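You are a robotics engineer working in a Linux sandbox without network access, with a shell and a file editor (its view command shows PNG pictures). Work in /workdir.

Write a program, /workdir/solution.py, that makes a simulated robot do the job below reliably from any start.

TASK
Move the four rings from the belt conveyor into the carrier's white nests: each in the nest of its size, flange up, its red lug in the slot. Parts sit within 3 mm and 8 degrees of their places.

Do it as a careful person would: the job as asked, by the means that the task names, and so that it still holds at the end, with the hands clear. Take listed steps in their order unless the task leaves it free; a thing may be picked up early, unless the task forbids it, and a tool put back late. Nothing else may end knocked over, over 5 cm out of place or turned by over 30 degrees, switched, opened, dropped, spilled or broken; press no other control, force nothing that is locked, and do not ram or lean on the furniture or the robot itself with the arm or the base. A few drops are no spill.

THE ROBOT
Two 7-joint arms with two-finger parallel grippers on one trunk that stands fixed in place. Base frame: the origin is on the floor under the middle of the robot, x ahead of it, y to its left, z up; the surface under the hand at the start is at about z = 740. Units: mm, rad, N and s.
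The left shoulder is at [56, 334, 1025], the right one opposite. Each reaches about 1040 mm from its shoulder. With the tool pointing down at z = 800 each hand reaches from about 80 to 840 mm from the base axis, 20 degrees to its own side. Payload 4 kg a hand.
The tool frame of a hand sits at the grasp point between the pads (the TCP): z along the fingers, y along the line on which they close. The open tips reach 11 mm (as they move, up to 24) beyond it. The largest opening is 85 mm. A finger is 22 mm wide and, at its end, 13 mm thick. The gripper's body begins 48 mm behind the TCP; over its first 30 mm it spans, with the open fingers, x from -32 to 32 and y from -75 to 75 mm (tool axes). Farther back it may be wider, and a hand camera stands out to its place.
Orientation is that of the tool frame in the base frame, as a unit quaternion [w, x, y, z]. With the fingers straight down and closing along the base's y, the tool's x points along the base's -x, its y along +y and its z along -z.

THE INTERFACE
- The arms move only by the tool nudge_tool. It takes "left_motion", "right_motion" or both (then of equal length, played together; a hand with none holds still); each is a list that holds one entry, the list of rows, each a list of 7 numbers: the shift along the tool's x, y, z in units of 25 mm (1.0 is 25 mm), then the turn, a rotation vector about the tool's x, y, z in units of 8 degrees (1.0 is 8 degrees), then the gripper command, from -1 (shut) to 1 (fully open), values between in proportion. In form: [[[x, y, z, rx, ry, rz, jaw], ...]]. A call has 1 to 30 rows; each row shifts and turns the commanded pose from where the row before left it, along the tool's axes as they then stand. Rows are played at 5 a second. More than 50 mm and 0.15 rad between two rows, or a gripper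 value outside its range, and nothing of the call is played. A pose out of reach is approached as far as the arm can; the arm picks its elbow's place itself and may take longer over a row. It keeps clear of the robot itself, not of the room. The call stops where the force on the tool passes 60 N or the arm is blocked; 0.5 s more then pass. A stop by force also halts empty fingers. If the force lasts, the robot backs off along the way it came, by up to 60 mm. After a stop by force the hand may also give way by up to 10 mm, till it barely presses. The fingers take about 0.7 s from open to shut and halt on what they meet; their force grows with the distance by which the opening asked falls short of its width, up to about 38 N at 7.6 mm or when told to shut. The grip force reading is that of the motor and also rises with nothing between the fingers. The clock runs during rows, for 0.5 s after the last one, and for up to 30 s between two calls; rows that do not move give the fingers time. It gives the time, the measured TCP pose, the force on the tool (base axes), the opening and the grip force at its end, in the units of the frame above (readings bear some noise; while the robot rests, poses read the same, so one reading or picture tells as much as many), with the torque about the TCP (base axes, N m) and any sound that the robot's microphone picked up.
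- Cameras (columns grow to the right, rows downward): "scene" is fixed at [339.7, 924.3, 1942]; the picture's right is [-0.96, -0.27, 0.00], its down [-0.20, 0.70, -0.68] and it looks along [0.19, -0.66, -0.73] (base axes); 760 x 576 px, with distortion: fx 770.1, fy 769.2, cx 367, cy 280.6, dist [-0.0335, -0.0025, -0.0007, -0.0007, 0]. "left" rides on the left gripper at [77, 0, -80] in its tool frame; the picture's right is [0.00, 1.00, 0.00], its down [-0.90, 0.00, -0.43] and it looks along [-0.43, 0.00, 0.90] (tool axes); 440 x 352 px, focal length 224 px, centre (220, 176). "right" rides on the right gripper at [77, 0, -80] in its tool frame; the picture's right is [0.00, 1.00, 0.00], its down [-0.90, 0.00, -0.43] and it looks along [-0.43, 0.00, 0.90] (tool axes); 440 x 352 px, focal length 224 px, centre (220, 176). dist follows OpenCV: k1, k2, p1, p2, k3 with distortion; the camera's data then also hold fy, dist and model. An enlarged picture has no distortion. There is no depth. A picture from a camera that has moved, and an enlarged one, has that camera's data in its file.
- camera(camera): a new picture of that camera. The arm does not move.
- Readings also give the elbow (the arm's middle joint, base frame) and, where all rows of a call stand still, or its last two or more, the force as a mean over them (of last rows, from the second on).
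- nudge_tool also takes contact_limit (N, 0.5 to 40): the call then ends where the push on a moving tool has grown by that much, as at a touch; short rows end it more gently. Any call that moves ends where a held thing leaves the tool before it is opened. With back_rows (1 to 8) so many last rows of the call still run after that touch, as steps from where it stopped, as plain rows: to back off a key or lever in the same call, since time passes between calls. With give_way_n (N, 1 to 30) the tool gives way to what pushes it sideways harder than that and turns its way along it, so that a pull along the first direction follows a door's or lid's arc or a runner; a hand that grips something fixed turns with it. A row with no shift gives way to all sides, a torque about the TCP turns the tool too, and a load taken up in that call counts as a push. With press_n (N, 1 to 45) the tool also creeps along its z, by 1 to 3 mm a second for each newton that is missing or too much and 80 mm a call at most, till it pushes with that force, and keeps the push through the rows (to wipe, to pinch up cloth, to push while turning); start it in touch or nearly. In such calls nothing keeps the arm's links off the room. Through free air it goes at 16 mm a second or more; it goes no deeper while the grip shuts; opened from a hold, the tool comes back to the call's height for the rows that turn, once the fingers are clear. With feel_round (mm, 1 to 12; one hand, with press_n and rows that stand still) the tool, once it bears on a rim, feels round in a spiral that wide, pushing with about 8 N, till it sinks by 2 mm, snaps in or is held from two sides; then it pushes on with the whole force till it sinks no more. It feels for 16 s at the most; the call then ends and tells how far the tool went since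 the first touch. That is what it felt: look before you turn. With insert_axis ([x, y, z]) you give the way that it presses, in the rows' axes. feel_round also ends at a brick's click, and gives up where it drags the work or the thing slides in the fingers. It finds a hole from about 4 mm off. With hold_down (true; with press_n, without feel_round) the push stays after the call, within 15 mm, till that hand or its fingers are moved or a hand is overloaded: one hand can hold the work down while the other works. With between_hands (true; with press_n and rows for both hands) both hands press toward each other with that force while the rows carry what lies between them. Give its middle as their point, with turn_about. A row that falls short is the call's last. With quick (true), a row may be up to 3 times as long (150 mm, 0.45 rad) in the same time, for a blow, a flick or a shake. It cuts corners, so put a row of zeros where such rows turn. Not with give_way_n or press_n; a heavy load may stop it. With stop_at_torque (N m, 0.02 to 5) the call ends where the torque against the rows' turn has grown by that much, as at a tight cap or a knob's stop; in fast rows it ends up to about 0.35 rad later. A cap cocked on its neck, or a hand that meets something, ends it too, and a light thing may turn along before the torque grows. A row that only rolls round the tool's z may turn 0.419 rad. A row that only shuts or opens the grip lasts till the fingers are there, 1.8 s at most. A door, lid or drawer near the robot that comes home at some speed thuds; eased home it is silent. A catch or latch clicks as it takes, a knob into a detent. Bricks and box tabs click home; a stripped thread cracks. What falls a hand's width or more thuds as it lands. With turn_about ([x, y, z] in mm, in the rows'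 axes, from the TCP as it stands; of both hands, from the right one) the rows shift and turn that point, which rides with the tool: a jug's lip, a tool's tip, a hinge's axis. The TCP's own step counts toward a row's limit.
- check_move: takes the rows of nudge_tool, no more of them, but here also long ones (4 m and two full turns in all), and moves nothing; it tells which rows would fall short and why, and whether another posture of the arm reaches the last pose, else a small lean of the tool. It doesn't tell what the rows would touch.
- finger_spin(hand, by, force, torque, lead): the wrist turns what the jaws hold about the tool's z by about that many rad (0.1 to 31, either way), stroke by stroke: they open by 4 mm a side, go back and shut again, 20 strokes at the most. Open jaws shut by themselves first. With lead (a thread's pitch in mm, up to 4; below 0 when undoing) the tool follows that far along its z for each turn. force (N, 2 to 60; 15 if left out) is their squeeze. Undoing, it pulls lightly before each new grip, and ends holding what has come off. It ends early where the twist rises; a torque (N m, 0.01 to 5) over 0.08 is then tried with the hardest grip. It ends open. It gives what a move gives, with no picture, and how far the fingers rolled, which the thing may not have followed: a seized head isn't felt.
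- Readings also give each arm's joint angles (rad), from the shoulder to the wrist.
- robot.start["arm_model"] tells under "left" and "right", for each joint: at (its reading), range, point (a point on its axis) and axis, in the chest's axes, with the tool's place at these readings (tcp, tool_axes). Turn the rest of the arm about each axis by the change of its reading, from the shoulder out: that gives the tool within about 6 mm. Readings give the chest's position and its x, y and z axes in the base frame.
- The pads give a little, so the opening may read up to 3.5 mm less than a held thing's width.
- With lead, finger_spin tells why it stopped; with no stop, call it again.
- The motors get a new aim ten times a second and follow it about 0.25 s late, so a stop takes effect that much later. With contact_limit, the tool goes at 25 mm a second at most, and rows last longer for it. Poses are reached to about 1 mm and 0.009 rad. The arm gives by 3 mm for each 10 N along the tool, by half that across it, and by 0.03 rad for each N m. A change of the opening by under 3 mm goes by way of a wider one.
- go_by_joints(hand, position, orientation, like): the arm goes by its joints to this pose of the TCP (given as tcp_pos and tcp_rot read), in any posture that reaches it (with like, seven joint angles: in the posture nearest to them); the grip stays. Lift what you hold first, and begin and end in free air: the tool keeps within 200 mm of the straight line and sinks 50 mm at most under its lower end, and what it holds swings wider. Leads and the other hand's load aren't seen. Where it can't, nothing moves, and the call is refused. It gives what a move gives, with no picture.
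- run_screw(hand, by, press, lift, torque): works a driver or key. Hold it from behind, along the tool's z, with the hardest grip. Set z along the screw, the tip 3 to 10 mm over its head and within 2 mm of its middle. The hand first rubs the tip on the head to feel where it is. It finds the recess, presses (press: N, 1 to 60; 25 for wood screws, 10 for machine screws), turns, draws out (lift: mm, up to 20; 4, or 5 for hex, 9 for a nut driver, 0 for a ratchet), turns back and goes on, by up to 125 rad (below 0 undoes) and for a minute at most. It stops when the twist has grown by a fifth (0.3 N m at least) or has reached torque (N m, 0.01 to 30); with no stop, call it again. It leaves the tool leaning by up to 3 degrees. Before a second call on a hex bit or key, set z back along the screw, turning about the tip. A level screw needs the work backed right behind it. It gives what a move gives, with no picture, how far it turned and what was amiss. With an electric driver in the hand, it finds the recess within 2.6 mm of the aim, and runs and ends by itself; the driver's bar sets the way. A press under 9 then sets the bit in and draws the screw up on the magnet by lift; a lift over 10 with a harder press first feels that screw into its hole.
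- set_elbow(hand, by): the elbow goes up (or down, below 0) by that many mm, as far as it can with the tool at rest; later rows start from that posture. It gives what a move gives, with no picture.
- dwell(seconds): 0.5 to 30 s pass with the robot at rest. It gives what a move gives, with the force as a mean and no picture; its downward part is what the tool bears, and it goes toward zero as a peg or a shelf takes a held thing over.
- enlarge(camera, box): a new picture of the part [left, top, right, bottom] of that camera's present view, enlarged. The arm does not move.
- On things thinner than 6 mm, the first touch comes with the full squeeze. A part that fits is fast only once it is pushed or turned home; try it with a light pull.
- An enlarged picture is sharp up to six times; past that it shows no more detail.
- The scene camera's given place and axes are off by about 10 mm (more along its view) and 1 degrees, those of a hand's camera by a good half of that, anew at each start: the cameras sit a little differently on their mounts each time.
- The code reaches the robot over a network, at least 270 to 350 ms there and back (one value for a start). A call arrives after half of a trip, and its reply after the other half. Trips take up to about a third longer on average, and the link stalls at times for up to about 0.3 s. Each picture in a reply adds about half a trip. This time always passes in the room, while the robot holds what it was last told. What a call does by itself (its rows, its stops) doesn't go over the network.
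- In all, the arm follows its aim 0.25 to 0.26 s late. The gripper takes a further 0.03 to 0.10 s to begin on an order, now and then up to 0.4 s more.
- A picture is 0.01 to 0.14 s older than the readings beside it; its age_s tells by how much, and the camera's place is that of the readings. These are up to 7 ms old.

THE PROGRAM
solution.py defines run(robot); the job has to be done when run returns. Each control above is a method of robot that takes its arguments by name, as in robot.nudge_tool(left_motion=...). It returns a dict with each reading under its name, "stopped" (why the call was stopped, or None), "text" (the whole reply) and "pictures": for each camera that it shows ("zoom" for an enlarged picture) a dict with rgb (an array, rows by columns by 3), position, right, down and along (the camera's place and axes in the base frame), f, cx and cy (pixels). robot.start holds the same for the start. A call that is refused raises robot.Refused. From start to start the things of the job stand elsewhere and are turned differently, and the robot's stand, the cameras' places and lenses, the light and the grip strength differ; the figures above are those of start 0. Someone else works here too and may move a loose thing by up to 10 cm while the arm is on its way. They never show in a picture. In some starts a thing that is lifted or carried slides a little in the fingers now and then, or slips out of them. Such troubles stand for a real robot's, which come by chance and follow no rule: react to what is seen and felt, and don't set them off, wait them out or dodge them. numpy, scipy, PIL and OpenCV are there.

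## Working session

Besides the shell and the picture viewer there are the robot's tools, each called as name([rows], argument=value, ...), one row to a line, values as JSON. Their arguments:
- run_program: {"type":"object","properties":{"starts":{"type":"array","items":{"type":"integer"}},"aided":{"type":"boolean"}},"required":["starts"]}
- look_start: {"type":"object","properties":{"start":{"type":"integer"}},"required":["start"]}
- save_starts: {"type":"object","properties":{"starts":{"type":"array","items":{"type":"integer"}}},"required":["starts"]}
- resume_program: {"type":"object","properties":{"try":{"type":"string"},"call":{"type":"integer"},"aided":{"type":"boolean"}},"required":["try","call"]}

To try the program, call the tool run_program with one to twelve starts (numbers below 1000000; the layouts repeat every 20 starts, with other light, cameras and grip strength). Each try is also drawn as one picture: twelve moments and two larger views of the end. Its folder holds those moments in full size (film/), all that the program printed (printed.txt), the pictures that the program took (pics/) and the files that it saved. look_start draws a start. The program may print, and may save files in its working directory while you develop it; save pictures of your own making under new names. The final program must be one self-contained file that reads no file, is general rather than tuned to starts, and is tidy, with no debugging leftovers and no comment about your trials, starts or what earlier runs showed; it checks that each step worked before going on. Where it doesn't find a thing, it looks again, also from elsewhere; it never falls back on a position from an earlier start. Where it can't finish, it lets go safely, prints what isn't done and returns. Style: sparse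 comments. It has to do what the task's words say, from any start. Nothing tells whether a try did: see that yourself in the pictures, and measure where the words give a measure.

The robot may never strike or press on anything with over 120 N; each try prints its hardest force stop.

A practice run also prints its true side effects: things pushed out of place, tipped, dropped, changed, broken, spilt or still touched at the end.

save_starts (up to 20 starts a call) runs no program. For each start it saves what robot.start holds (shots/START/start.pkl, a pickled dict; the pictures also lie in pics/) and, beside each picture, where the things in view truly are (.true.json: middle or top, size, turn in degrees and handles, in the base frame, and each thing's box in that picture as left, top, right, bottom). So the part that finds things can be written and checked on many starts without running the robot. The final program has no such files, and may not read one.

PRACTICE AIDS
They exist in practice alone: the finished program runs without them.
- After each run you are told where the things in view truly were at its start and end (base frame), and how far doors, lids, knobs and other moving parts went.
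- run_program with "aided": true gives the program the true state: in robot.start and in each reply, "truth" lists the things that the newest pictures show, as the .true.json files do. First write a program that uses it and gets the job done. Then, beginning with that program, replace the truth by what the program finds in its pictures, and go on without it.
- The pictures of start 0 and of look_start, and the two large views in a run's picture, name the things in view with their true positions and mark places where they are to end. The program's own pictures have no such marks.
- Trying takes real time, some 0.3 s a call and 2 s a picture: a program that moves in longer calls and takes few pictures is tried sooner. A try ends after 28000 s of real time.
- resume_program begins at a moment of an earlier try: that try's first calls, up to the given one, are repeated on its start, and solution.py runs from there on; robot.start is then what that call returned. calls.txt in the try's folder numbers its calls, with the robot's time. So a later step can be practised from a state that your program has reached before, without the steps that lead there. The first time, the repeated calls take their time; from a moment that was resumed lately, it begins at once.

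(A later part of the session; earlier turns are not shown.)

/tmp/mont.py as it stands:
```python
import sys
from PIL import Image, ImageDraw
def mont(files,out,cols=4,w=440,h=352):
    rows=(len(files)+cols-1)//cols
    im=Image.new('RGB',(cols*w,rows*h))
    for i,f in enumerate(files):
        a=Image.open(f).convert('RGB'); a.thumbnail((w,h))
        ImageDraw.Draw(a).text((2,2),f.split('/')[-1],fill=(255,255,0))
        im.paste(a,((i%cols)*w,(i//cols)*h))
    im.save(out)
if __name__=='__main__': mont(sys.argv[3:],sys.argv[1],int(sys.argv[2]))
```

View /workdir/runs/041_start721/film.png

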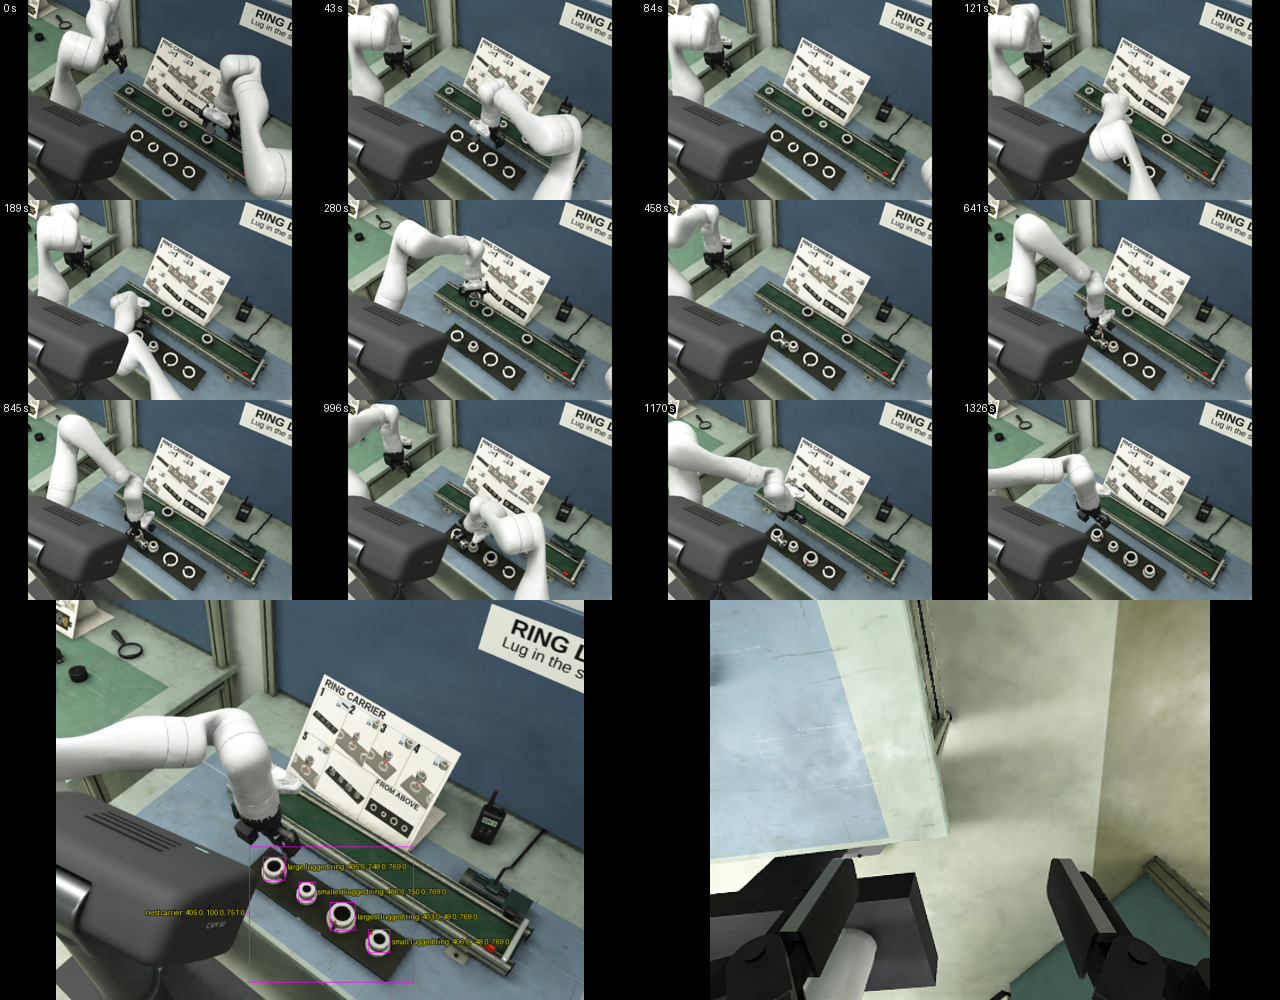

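```bash
cd /workdir/runs/041_start721; cat printed.txt; head -c 1500 calls.txt; ls pics | wc -l; cat ../../dev/mont.py
```

```text
small ring: it slipped out of the fingers
small ring: it isn't where it was put down
small ring: it slipped out of the fingers
small ring: it is no longer where it was
small ring: it is no longer where it was
large ring: its nest isn't to be seen
large ring: its nest isn't to be seen
large ring: it slipped out of the fingers
largest ring: it slipped out of the fingers
small ring: it is no longer where it was
small ring: it is no longer where it was
small ring: it slipped out of the fingers
All four rings are in their nests.
1 7.6 s nudge_tool
2 10.7 s nudge_tool
3 11.1 s camera
4 15.6 s nudge_tool
5 15.9 s camera
6 20.8 s nudge_tool
7 21.2 s camera
8 27.8 s nudge_tool
9 28.1 s camera
10 28.6 s enlarge
11 30.2 s enlarge
12 34.3 s nudge_tool
13 34.6 s camera
14 35.0 s enlarge
15 37.5 s nudge_tool
16 43.1 s nudge_tool
17 43.4 s camera
18 48.3 s nudge_tool
19 48.6 s camera
20 53.4 s nudge_tool
21 53.6 s camera
22 58.8 s nudge_tool
23 59.2 s camera
24 59.6 s enlarge
25 60.7 s enlarge
26 64.9 s nudge_tool
27 65.2 s camera
28 68.2 s nudge_tool
29 72.4 s nudge_tool
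30 72.7 s camera
31 74.3 s enlarge
32 74.9 s enlarge
33 75.4 s enlarge
34 76.0 s enlarge
35 83.3 s nudge_tool
36 88.6 s nudge_tool
37 88.9 s camera
38 89.4 s enlarge
39 90.7 s check_move
40 91.9 s nudge_tool
41 94.1 s nudge_tool
42 94.4 s enlarge
43 96.5 s nudge_tool
44 98.1 s nudge_tool
45 98.4 s enlarge
46 99.3 s check_move
47 107.8 s nudge_tool
48 108.1 s enlarge
49 110.2 s nudge_tool
50 110.5 s enlarge
51 112.2 s nudge_tool
52 112.5 s enlarge
53 114.0 s nudge_tool
54 114.3 s enlarge
55 116.2 s nudge_tool
56 118.4 s nudge_tool
57 118.7 s enlarge
58 120.7 s nudge_tool
59 123.3 s nudge_tool
60 123.6 s enlarge
61 129.6 s nudge_tool
62 132.0 s nudge_tool
63 132.3 s camera
64 132.7 s enlarge
65 133.9 s check_move
66 135.1 s nudge_tool
67 137.3 s nudge_tool
68 137.6 s enlarge
69 139.7 s nudge_tool
70 141.3 s nudge_tool
71 142.8 s nudge_tool
72 143.0 s enlarge
73 144.1 s check_move
74 151.3 s nudge_tool
75 152.5 s nudge_tool
76 153.8 s nudge_tool482
"""mont.py RUN cols n... -> /tmp/m.png"""
import sys, glob
from PIL import Image, ImageDraw
run, cols, ns = sys.argv[1], int(sys.argv[2]), sys.argv[3:]
W,H=440,352
im=Image.new('RGB',(W*cols,H*((len(ns)+cols-1)//cols)))
for i,n in enumerate(ns):
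    p=glob.glob(f'/workdir/runs/{run}/pics/{int(n):03d}_*.png')[0]
    t=Image.open(p).convert('RGB').resize((W,H)); ImageDraw.Draw(t).text((4,4),p.split('/')[-1],fill=(255,255,0))
    im.paste(t,(W*(i%cols),H*(i//cols)))
im.save('/tmp/m.png')
```

run_program(starts=[800,801,802,803,804,805,806,807,808,809,810,811])

```text
start 800: the program ran to its end; ended at 315 s after 135 calls; force stops 0; side effects: none; picture: runs/042_start800/film.png
truly, at the start (base frame, mm): smallest lugged ring middle [657.0, -218.0, 817.0], turned 7.0 degrees; small lugged ring middle [687.0, 227.0, 817.0], turned 119.0 degrees; large lugged ring middle [677.0, 130.0, 817.0], turned -101.0 degrees; largest lugged ring middle [669.0, -19.0, 817.0], turned 110.0 degrees; nest carrier middle [505.0, -100.0, 751.0], turned -90.0 degrees; leaflet middle [908.0, 153.0, 873.0], turned -103.0 degrees
truly, at the end (base frame, mm): smallest lugged ring middle [507.0, -50.0, 769.0], turned 0.0 degrees; small lugged ring middle [505.0, -249.0, 769.0], turned 89.0 degrees; large lugged ring middle [505.0, 48.0, 769.0], turned -90.0 degrees; largest lugged ring middle [504.0, -150.0, 769.0], turned 180.0 degrees; nest carrier middle [505.0, -100.0, 751.0], turned -90.0 degrees
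small ring: it is no longer where it was
All four rings are in their nests.

start 801: the program ran to its end; ended at 329 s after 146 calls; force stops 0; side effects: none; picture: runs/042_start801/film.png
truly, at the start (base frame, mm): smallest lugged ring middle [558.0, 91.0, 817.0], turned -27.0 degrees; small lugged ring middle [556.0, 428.0, 817.0], turned 41.0 degrees; large lugged ring middle [559.0, -39.0, 817.0], turned -70.0 degrees; largest lugged ring middle [570.0, 191.0, 817.0], turned -91.0 degrees; nest carrier middle [405.0, 100.0, 751.0], turned -90.0 degrees; two-way radio middle [830.0, -100.0, 832.0], turned -80.0 degrees; leaflet middle [764.0, 230.0, 873.0], turned -95.0 degrees
truly, at the end (base frame, mm): smallest lugged ring middle [406.0, 150.0, 769.0], turned 0.0 degrees; small lugged ring middle [405.0, -49.0, 769.0], turned 90.0 degrees; large lugged ring middle [405.0, 249.0, 769.0], turned -90.0 degrees; largest lugged ring middle [403.0, 50.0, 769.0], turned 180.0 degrees; nest carrier middle [405.0, 100.0, 751.0], turned -90.0 degrees
All four rings are in their nests.

start 802: the program ran to its end; ended at 338 s after 140 calls; force stops 0; side effects: none; picture: runs/042_start802/film.png
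truly, at the start (base frame, mm): smallest lugged ring middle [630.0, -445.0, 817.0], turned 95.0 degrees; small lugged ring middle [606.0, 222.0, 817.0], turned -151.0 degrees; large lugged ring middle [632.0, -363.0, 817.0], turned 135.0 degrees; largest lugged ring middle [619.0, -166.0, 817.0], turned 27.0 degrees; nest carrier middle [455.0, -100.0, 751.0], turned -90.0 degrees; leaflet middle [853.0, 18.0, 873.0], turned -83.0 degrees
truly, at the end (base frame, mm): smallest lugged ring middle [456.0, -50.0, 769.0], turned 0.0 degrees; small lugged ring middle [455.0, -248.0, 769.0], turned 89.0 degrees; large lugged ring middle [455.0, 48.0, 769.0], turned -90.0 degrees; largest lugged ring middle [453.0, -150.0, 769.0], turned 179.0 degrees; nest carrier middle [455.0, -100.0, 751.0], turned -90.0 degrees
All four rings are in their nests.

start 803: the program ran to its end; ended at 929 s after 326 calls; force stops 0; side effects: none; picture: runs/042_start803/film.png
truly, at the start (base frame, mm): smallest lugged ring middle [641.0, -349.0, 817.0], turned -155.0 degrees; small lugged ring middle [635.0, 216.0, 817.0], turned 154.0 degrees; large lugged ring middle [617.0, -161.0, 817.0], turned 84.0 degrees; largest lugged ring middle [617.0, 47.0, 817.0], turned 108.0 degrees; nest carrier middle [455.0, -50.0, 751.0], turned -90.0 degrees; leaflet middle [851.0, 193.0, 873.0], turned -95.0 degrees; two-way radio middle [880.0, -250.0, 832.0], turned -80.0 degrees
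truly, at the end (base frame, mm): smallest lugged ring middle [457.0, 0.0, 769.0], turned 0.0 degrees; small lugged ring middle [455.0, -199.0, 769.0], turned 89.0 degrees; large lugged ring middle [455.0, 98.0, 769.0], turned -90.0 degrees; largest lugged ring middle [454.0, -101.0, 769.0], turned 179.0 degrees; nest carrier middle [455.0, -50.0, 751.0], turned -90.0 degrees
small ring: it slipped out of the fingers
small ring: it slipped out of the fingers
small ring: it slipped out of the fingers
small ring: it isn't where it was put down
large ring: it slipped out of the fingers
All four rings are in their nests.

start 804: the program ran to its end; ended at 290 s after 134 calls; force stops 0; side effects: none; picture: runs/042_start804/film.png
truly, at the start (base frame, mm): smallest lugged ring middle [604.0, -167.0, 817.0], turned 145.0 degrees; small lugged ring middle [624.0, 288.0, 817.0], turned 52.0 degrees; large lugged ring middle [620.0, 103.0, 817.0], turned -150.0 degrees; largest lugged ring middle [613.0, 2.0, 817.0], turned 94.0 degrees; nest carrier middle [455.0, 0.0, 751.0], turned -90.0 degrees; leaflet middle [831.0, 125.0, 873.0], turned -100.0 degrees; two-way radio middle [880.0, -200.0, 832.0], turned -80.0 degrees
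truly, at the end (base frame, mm): smallest lugged ring middle [456.0, 50.0, 769.0], turned 0.0 degrees; small lugged ring middle [455.0, -149.0, 769.0], turned 91.0 degrees; large lugged ring middle [455.0, 149.0, 769.0], turned -90.0 degrees; largest lugged ring middle [454.0, -50.0, 769.0], turned 180.0 degrees; nest carrier middle [455.0, 0.0, 751.0], turned -90.0 degrees
All four rings are in their nests.

start 805: the program ran to its end; ended at 277 s after 129 calls; force stops 0; side effects: none; picture: runs/042_start805/film.png
truly, at the start (base frame, mm): smallest lugged ring middle [596.0, -224.0, 817.0], turned -125.0 degrees; small lugged ring middle [600.0, 125.0, 817.0], turned -87.0 degrees; large lugged ring middle [637.0, -122.0, 817.0], turned 86.0 degrees; largest lugged ring middle [609.0, -27.0, 817.0], turned 129.0 degrees; nest carrier middle [455.0, -50.0, 751.0], turned -90.0 degrees; leaflet middle [837.0, 76.0, 873.0], turned -98.0 degrees
truly, at the end (base frame, mm): smallest lugged ring middle [456.0, 0.0, 769.0], turned 0.0 degrees; small lugged ring middle [455.0, -198.0, 769.0], turned 91.0 degrees; large lugged ring middle [455.0, 99.0, 769.0], turned -90.0 degrees; largest lugged ring middle [453.0, -100.0, 769.0], turned 180.0 degrees; nest carrier middle [455.0, -50.0, 751.0], turned -90.0 degrees
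All four rings are in their nests.

start 806: the program ran to its end; ended at 350 s after 138 calls; force stops 0; side effects: none; picture: runs/042_start806/film.png
truly, at the start (base frame, mm): smallest lugged ring middle [598.0, -184.0, 817.0], turned 78.0 degrees; small lugged ring middle [610.0, 260.0, 817.0], turned 23.0 degrees; large lugged ring middle [614.0, -295.0, 817.0], turned 135.0 degrees; largest lugged ring middle [625.0, 33.0, 817.0], turned -57.0 degrees; nest carrier middle [455.0, 50.0, 751.0], turned -90.0 degrees; leaflet middle [904.0, 240.0, 873.0], turned -90.0 degrees
truly, at the end (base frame, mm): smallest lugged ring middle [457.0, 100.0, 769.0], turned 0.0 degrees; small lugged ring middle [455.0, -98.0, 769.0], turned 90.0 degrees; large lugged ring middle [455.0, 199.0, 769.0], turned -90.0 degrees; largest lugged ring middle [453.0, 0.0, 769.0], turned 180.0 degrees; nest carrier middle [455.0, 50.0, 751.0], turned -90.0 degrees
All four rings are in their nests.

start 807: the program ran to its end; ended at 318 s after 136 calls; force stops 0; side effects: none; picture: runs/042_start807/film.png
truly, at the start (base frame, mm): smallest lugged ring middle [603.0, -66.0, 817.0], turned 141.0 degrees; small lugged ring middle [628.0, 278.0, 817.0], turned -100.0 degrees; large lugged ring middle [635.0, -194.0, 817.0], turned -132.0 degrees; largest lugged ring middle [614.0, 167.0, 817.0], turned -94.0 degrees; nest carrier middle [455.0, -50.0, 751.0], turned -90.0 degrees; two-way radio middle [880.0, -250.0, 832.0], turned -80.0 degrees; leaflet middle [854.0, 11.0, 873.0], turned -88.0 degrees
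truly, at the end (base frame, mm): smallest lugged ring middle [456.0, 0.0, 769.0], turned 0.0 degrees; small lugged ring middle [456.0, -199.0, 769.0], turned 90.0 degrees; large lugged ring middle [455.0, 99.0, 769.0], turned -91.0 degrees; largest lugged ring middle [453.0, -100.0, 769.0], turned 180.0 degrees; nest carrier middle [455.0, -50.0, 751.0], turned -90.0 degrees
All four rings are in their nests.

start 808: the program ran to its end; ended at 401 s after 169 calls; force stops 0; side effects: none; picture: runs/042_start808/film.png
truly, at the start (base frame, mm): smallest lugged ring middle [702.0, -268.0, 817.0], turned -178.0 degrees; small lugged ring middle [709.0, 43.0, 817.0], turned -25.0 degrees; large lugged ring middle [724.0, -46.0, 817.0], turned -25.0 degrees; largest lugged ring middle [725.0, 283.0, 817.0], turned -73.0 degrees; nest carrier middle [555.0, 50.0, 751.0], turned -90.0 degrees
truly, at the end (base frame, mm): smallest lugged ring middle [557.0, 100.0, 769.0], turned 0.0 degrees; small lugged ring middle [556.0, -98.0, 769.0], turned 91.0 degrees; large lugged ring middle [555.0, 199.0, 769.0], turned -90.0 degrees; largest lugged ring middle [553.0, 0.0, 769.0], turned 179.0 degrees; nest carrier middle [555.0, 50.0, 751.0], turned -90.0 degrees
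large ring: its nest isn't to be seen
All four rings are in their nests.

start 809: the program ran to its end; ended at 303 s after 130 calls; force stops 0; side effects: none; picture: runs/042_start809/film.png
truly, at the start (base frame, mm): smallest lugged ring middle [591.0, -174.0, 817.0], turned -51.0 degrees; small lugged ring middle [555.0, 294.0, 817.0], turned -161.0 degrees; large lugged ring middle [571.0, -57.0, 817.0], turned -82.0 degrees; largest lugged ring middle [574.0, 138.0, 817.0], turned -50.0 degrees; nest carrier middle [405.0, 0.0, 751.0], turned -90.0 degrees; leaflet middle [852.0, 173.0, 873.0], turned -90.0 degrees
truly, at the end (base frame, mm): smallest lugged ring middle [406.0, 50.0, 769.0], turned 0.0 degrees; small lugged ring middle [405.0, -148.0, 769.0], turned 90.0 degrees; large lugged ring middle [405.0, 149.0, 769.0], turned -90.0 degrees; largest lugged ring middle [403.0, -50.0, 769.0], turned 180.0 degrees; nest carrier middle [405.0, 0.0, 751.0], turned -90.0 degrees
All four rings are in their nests.

start 810: the program ran to its end; ended at 502 s after 232 calls; force stops 0; side effects: none; picture: runs/042_start810/film.png
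truly, at the start (base frame, mm): smallest lugged ring middle [666.0, -196.0, 817.0], turned 168.0 degrees; small lugged ring middle [651.0, 175.0, 817.0], turned -19.0 degrees; large lugged ring middle [678.0, -36.0, 817.0], turned 127.0 degrees; largest lugged ring middle [681.0, 273.0, 817.0], turned 54.0 degrees; nest carrier middle [505.0, 0.0, 751.0], turned -90.0 degrees
truly, at the end (base frame, mm): smallest lugged ring middle [507.0, 51.0, 769.0], turned 0.0 degrees; small lugged ring middle [505.0, -149.0, 769.0], turned 91.0 degrees; large lugged ring middle [504.0, 148.0, 769.0], turned -90.0 degrees; largest lugged ring middle [503.0, -50.0, 769.0], turned -180.0 degrees; nest carrier middle [505.0, 0.0, 751.0], turned -90.0 degrees
smallest ring: it slipped out of the fingers
smallest ring: it slipped out of the fingers
smallest ring: it slipped out of the fingers
large ring: it slipped out of the fingers
All four rings are in their nests.

start 811: the program ran to its end; ended at 309 s after 131 calls; force stops 0; side effects: none; picture: runs/042_start811/film.png
truly, at the start (base frame, mm): smallest lugged ring middle [721.0, -413.0, 817.0], turned 7.0 degrees; small lugged ring middle [729.0, 76.0, 817.0], turned -150.0 degrees; large lugged ring middle [722.0, -279.0, 817.0], turned -73.0 degrees; largest lugged ring middle [719.0, -55.0, 817.0], turned -69.0 degrees; nest carrier middle [555.0, -100.0, 751.0], turned -90.0 degrees
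truly, at the end (base frame, mm): smallest lugged ring middle [557.0, -50.0, 769.0], turned 0.0 degrees; small lugged ring middle [555.0, -248.0, 769.0], turned 90.0 degrees; large lugged ring middle [555.0, 49.0, 769.0], turned -90.0 degrees; largest lugged ring middle [553.0, -149.0, 769.0], turned 179.0 degrees; nest carrier middle [555.0, -100.0, 751.0], turned -90.0 degrees
All four rings are in their nests.
```

```bash
cd /workdir/runs/042_start808; awk '{printf "%s:%s:%s ", $1,$2,$4}' calls.txt | fold -w 200; echo; ls pics | grep png | tr '\n' ' '
```

```text
1:7.1:nudge_tool 2:10.2:nudge_tool 3:10.5:camera 4:15.0:nudge_tool 5:15.3:camera 6:20.6:nudge_tool 7:20.9:camera 8:25.2:nudge_tool 9:25.5:camera 10:26.0:enlarge 11:26.9:enlarge 12:29.5:nudge_tool 13:2
9.8:camera 14:32.3:nudge_tool 15:37.6:nudge_tool 16:37.9:camera 17:42.7:nudge_tool 18:43.0:camera 19:47.6:nudge_tool 20:48.0:camera 21:52.8:nudge_tool 22:53.1:camera 23:53.6:enlarge 24:54.9:enlarge 25
:56.2:enlarge 26:59.3:nudge_tool 27:59.6:camera 28:62.7:nudge_tool 29:66.4:nudge_tool 30:66.7:camera 31:68.5:enlarge 32:69.0:enlarge 33:69.5:enlarge 34:70.0:enlarge 35:76.6:nudge_tool 36:80.7:nudge_to
ol 37:81.0:camera 38:81.5:enlarge 39:82.6:check_move 40:83.8:nudge_tool 41:86.0:nudge_tool 42:86.3:enlarge 43:87.8:nudge_tool 44:89.5:nudge_tool 45:90.9:nudge_tool 46:91.2:enlarge 47:92.1:check_move 4
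8:111.2:nudge_tool 49:115.7:nudge_tool 50:116.2:enlarge 51:118.3:nudge_tool 52:118.6:enlarge 53:120.2:nudge_tool 54:120.5:enlarge 55:123.3:nudge_tool 56:123.5:enlarge 57:125.9:nudge_tool 58:127.7:nudg
e_tool 59:128.0:enlarge 60:134.6:nudge_tool 61:139.0:nudge_tool 62:139.3:camera 63:139.8:enlarge 64:140.9:check_move 65:142.1:nudge_tool 66:144.4:nudge_tool 67:144.7:enlarge 68:146.7:nudge_tool 69:148
.9:nudge_tool 70:149.2:enlarge 71:154.7:check_move 72:165.2:nudge_tool 73:165.5:enlarge 74:172.0:nudge_tool 75:172.3:enlarge 76:175.1:nudge_tool 77:175.4:enlarge 78:177.3:nudge_tool 79:179.1:nudge_too
l 80:179.4:enlarge 81:185.5:nudge_tool 82:185.8:camera 83:186.2:enlarge 84:187.4:check_move 85:188.6:nudge_tool 86:190.8:nudge_tool 87:191.1:enlarge 88:193.2:nudge_tool 89:194.6:nudge_tool 90:195.0:en
large 91:195.9:check_move 92:214.2:nudge_tool 93:214.6:enlarge 94:220.8:nudge_tool 95:221.1:enlarge 96:226.8:enlarge 97:232.7:check_move 98:241.8:nudge_tool 99:242.1:enlarge 100:242.9:check_move 101:2
44.3:nudge_tool 102:247.1:nudge_tool 103:248.6:nudge_tool 104:250.4:nudge_tool 105:250.8:enlarge 106:255.1:nudge_tool 107:255.3:camera 108:256.5:enlarge 109:257.0:enlarge 110:261.3:nudge_tool 111:261.
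6:camera 112:262.1:enlarge 113:263.3:check_move 114:264.5:nudge_tool 115:266.7:nudge_tool 116:267.0:enlarge 117:269.1:nudge_tool 118:270.6:nudge_tool 119:270.9:enlarge 120:277.0:check_move 121:285.6:n
udge_tool 122:285.9:enlarge 123:287.9:nudge_tool 124:288.2:enlarge 125:289.8:nudge_tool 126:290.1:enlarge 127:293.2:nudge_tool 128:293.5:enlarge 129:295.8:nudge_tool 130:297.6:nudge_tool 131:297.9:enl
arge 132:301.9:nudge_tool 133:302.3:camera 134:302.8:enlarge 135:304.4:check_move 136:305.7:nudge_tool 137:307.9:nudge_tool 138:308.2:enlarge 139:318.8:nudge_tool 140:320.4:nudge_tool 141:321.8:nudge_
tool 142:322.1:enlarge 143:330.1:check_move 144:345.3:nudge_tool 145:345.6:enlarge 146:347.9:nudge_tool 147:348.2:enlarge 148:351.4:nudge_tool 149:351.7:enlarge 150:353.4:nudge_tool 151:353.7:enlarge 
152:361.5:nudge_tool 153:361.8:enlarge 154:365.0:nudge_tool 155:365.4:enlarge 156:373.4:nudge_tool 157:375.2:nudge_tool 158:375.6:enlarge 159:382.0:nudge_tool 160:386.6:nudge_tool 161:387.0:camera 162
:387.4:enlarge 163:388.5:enlarge 164:393.1:nudge_tool 165:396.7:nudge_tool 166:397.0:camera 167:397.5:enlarge 168:398.4:enlarge 169:400.8:nudge_tool 
000_left.png 000_right.png 000_scene.png 004_left.png 007_left.png 010_left.png 012_left.png 013_zoom.png 015_zoom.png 017_left.png 022_right.png 024_right.png 027_right.png 030_right.png 031_zoom.png 032_zoom.png 033_zoom.png 036_right.png 040_left.png 041_zoom.png 042_zoom.png 043_zoom.png 044_zoom.png 048_right.png 049_zoom.png 054_zoom.png 059_zoom.png 064_zoom.png 067_zoom.png 069_zoom.png 071_zoom.png 075_zoom.png 079_left.png 080_zoom.png 085_zoom.png 088_zoom.png 093_zoom.png 095_zoom.png 098_zoom.png 101_zoom.png 104_left.png 105_zoom.png 109_zoom.png 112_zoom.png 117_zoom.png 119_zoom.png 120_zoom.png 125_zoom.png 131_zoom.png 134_left.png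 135_zoom.png 136_zoom.png 138_left.png 139_zoom.png 143_zoom.png 147_zoom.png 151_zoom.png 153_zoom.png 155_zoom.png 157_zoom.png 160_zoom.png 163_left.png 164_zoom.png 168_zoom.png 173_zoom.png 177_zoom.png 179_zoom.png 181_zoom.png 183_zoom.png 185_zoom.png 188_zoom.png 191_zoom.png 195_right.png 196_zoom.png 197_zoom.png 200_left.png 201_zoom.png 202_zoom.png 
```

View /workdir/runs/042_start808/film.png

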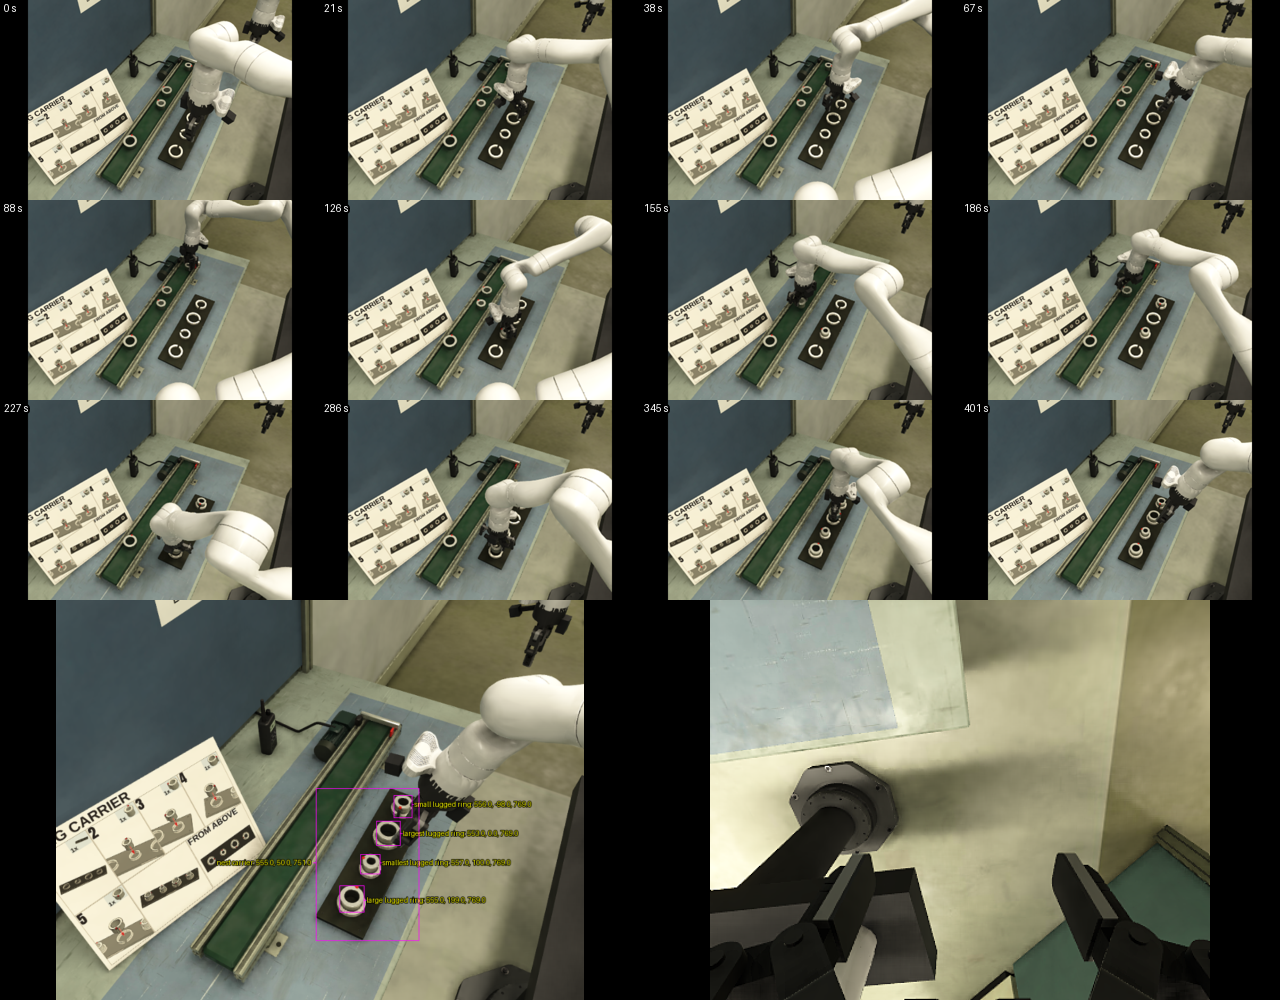

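```bash
cd /workdir/dev; python3 mont.py 042_start808 3 109 112 117 119 120 125 131 134 136 147 151 153
```

```text
(no output)
```

View /tmp/m.png

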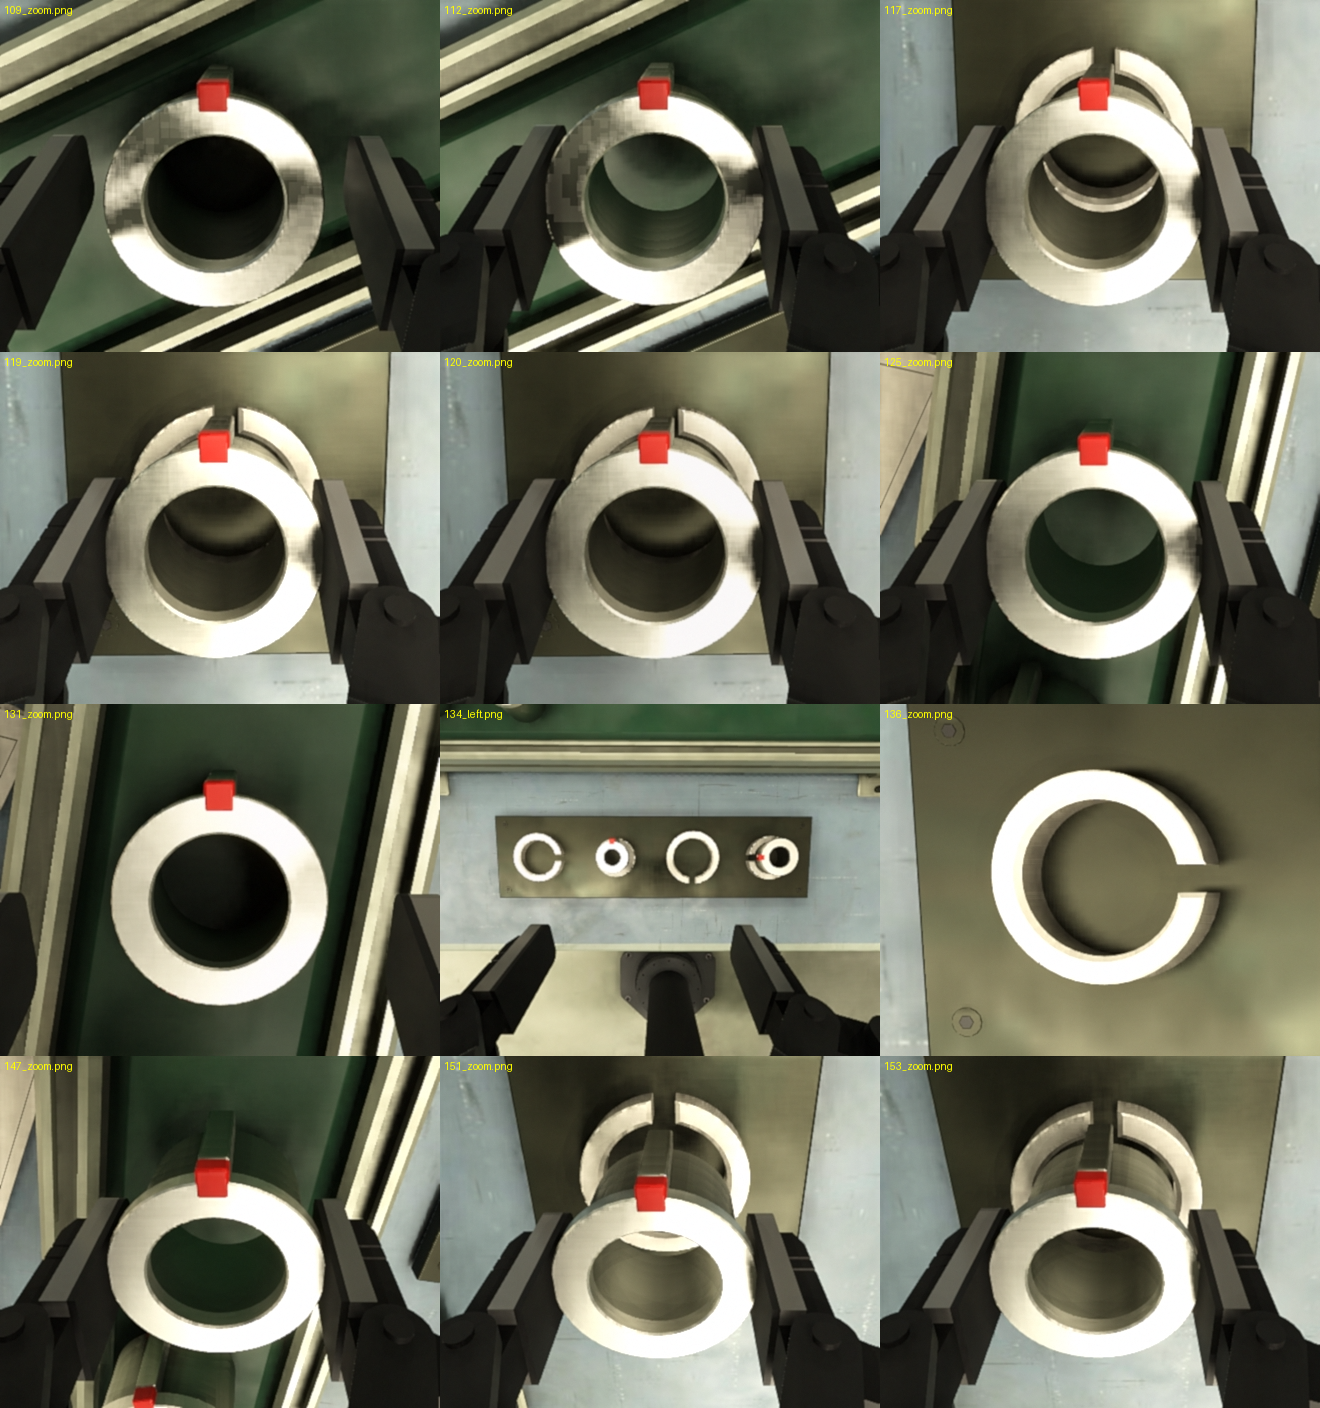

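```bash
cd /workdir/runs; cat 039*/printed.txt 040*/printed.txt 041*/printed.txt 042*/printed.txt | sed 's/^[a-z]* ring: //' | sort | uniq -c | sort -rn; grep -l "nest isn't" 039*/printed.txt 04*/printed.txt; cat ../dev/off.py; sed -n '/^def fit_nest/,/^def /p;/^def best_fit/,/^def /p;/^def refine/,/^def /p' ../dev/p1_vision.py
```

```text
     37 All four rings are in their nests.
     31 it slipped out of the fingers
     14 the fingers can't get at it
     10 it isn't between the fingers
      9 it doesn't go into its nest
      7 it is no longer where it was
      6 carrier: no empty nest is to be seen
      5 its nest isn't to be seen
      3 it isn't where it was put down
      2 it slides in the fingers
      1 Not in their nests: smallest.
      1 Not in their nests: small.
039_start711/printed.txt
040_start712/printed.txt
041_start721/printed.txt
042_start808/printed.txt
"""Offline rebuild of a run's survey."""
from t_cal2 import *
class Fake:
    Refused = RuntimeError
    def __init__(s, start):
        s.start = pickle.load(open(f'../shots/{start%20}/start.pkl','rb'))
        s.start['arm_model']=json.loads(open('../runs/002_start4/printed.txt').read().split('\n')[1])
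    def check_move(s, **k): return {'text':''}
def rebuild(run):
    run='../runs/'+run; s=int(run.split('start')[1]); job=Job(Fake(s)); job.nests=truth(s); err={}; views=[]
    for side in ('left','right'):
        pics=calpics(run,side)
        res,_=cal([load(p) for p in pics],[])
        err[side]=res[0] if res else np.eye(4)
        allp=sorted(glob.glob(f'{run}/pics/*_{side}.png')); i=allp.index(pics[-1])
        views+=[load(p,err[side]) for p in allp[i+1:i+3]]
    job.belt,job.belt_half=spot_belt(views,job.carrier); job.barrier=spot_barrier(views,job.belt)
    for arm in job.arms: arm.mount=MOUNT@err[arm.side]
    return job,lambda n,side: load(glob.glob(f'{run}/pics/{n:03d}_*.png')[0],err[side])
def P(T): return f"({T[0,3]:.1f},{T[1,3]:.1f},{T[2,3]:.1f} yaw {yaw_of(T if T[2,2]>0 else T@DOWN)/DEG:.1f} tilt {tilt_of(T)/DEG:.1f})"
def best_fit(view, shape, guesses, spread, keep=3):
    """Rank many guesses by the edges under them and refine the best few."""
    guesses = np.asarray(guesses)
    blur = 0.8 * view.scale(guesses[0][:3, 3])

    def support(poses, points, tangents):
        rotations = np.swapaxes(poses[:, :3, :3], 1, 2)
        pixels, normals = view.trace(points @ rotations + poses[:, None, :3, 3], tangents @ rotations)
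        strength = view.edge_strength(pixels, normals, blur) * view.shows(pixels)
        return (strength / (strength + 5)).mean(1)

    if len(guesses) > 8 * keep:
        points, tangents = shape.edges(apply(inv(guesses.mean(0)), view.eye)) \
            if np.linalg.det(guesses.mean(0)) > 0.7 else shape.face
        guesses = guesses[np.argsort(-support(guesses, points, tangents))[:8 * keep]]
    merit = [support(g[None], *shape.edges(apply(inv(g), view.eye)))[0] for g in guesses]
    fits = [fit_shape(view, shape, guesses[i], spread) for i in np.argsort(merit)[::-1][:keep]]
    return max(fits, key=merit_of)


def fit_nest(view, nest, poses):
def fit_nest(view, nest, poses):
    return best_fit(view, nest, poses, (5, 5, 3, 0.01, 0.01, 0.15))


def spot_nests(view):
def fit_nests(view, glimpses, nests):
    """{size: Fit} for those of the numbered nests that were glimpsed in this view."""
    fits = {}
    for size, pose in nests.items():
        guesses = [view.farther(g.pose, NESTS[size].midway / g.midway) for g in glimpses if agree(g.pose, pose)]
        if guesses:
            fits[size] = fit_nest(view, NESTS[size], guesses)
    return {size: fit for size, fit in fits.items() if fit.quality > 0.4}


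def move_between(old, new):
```

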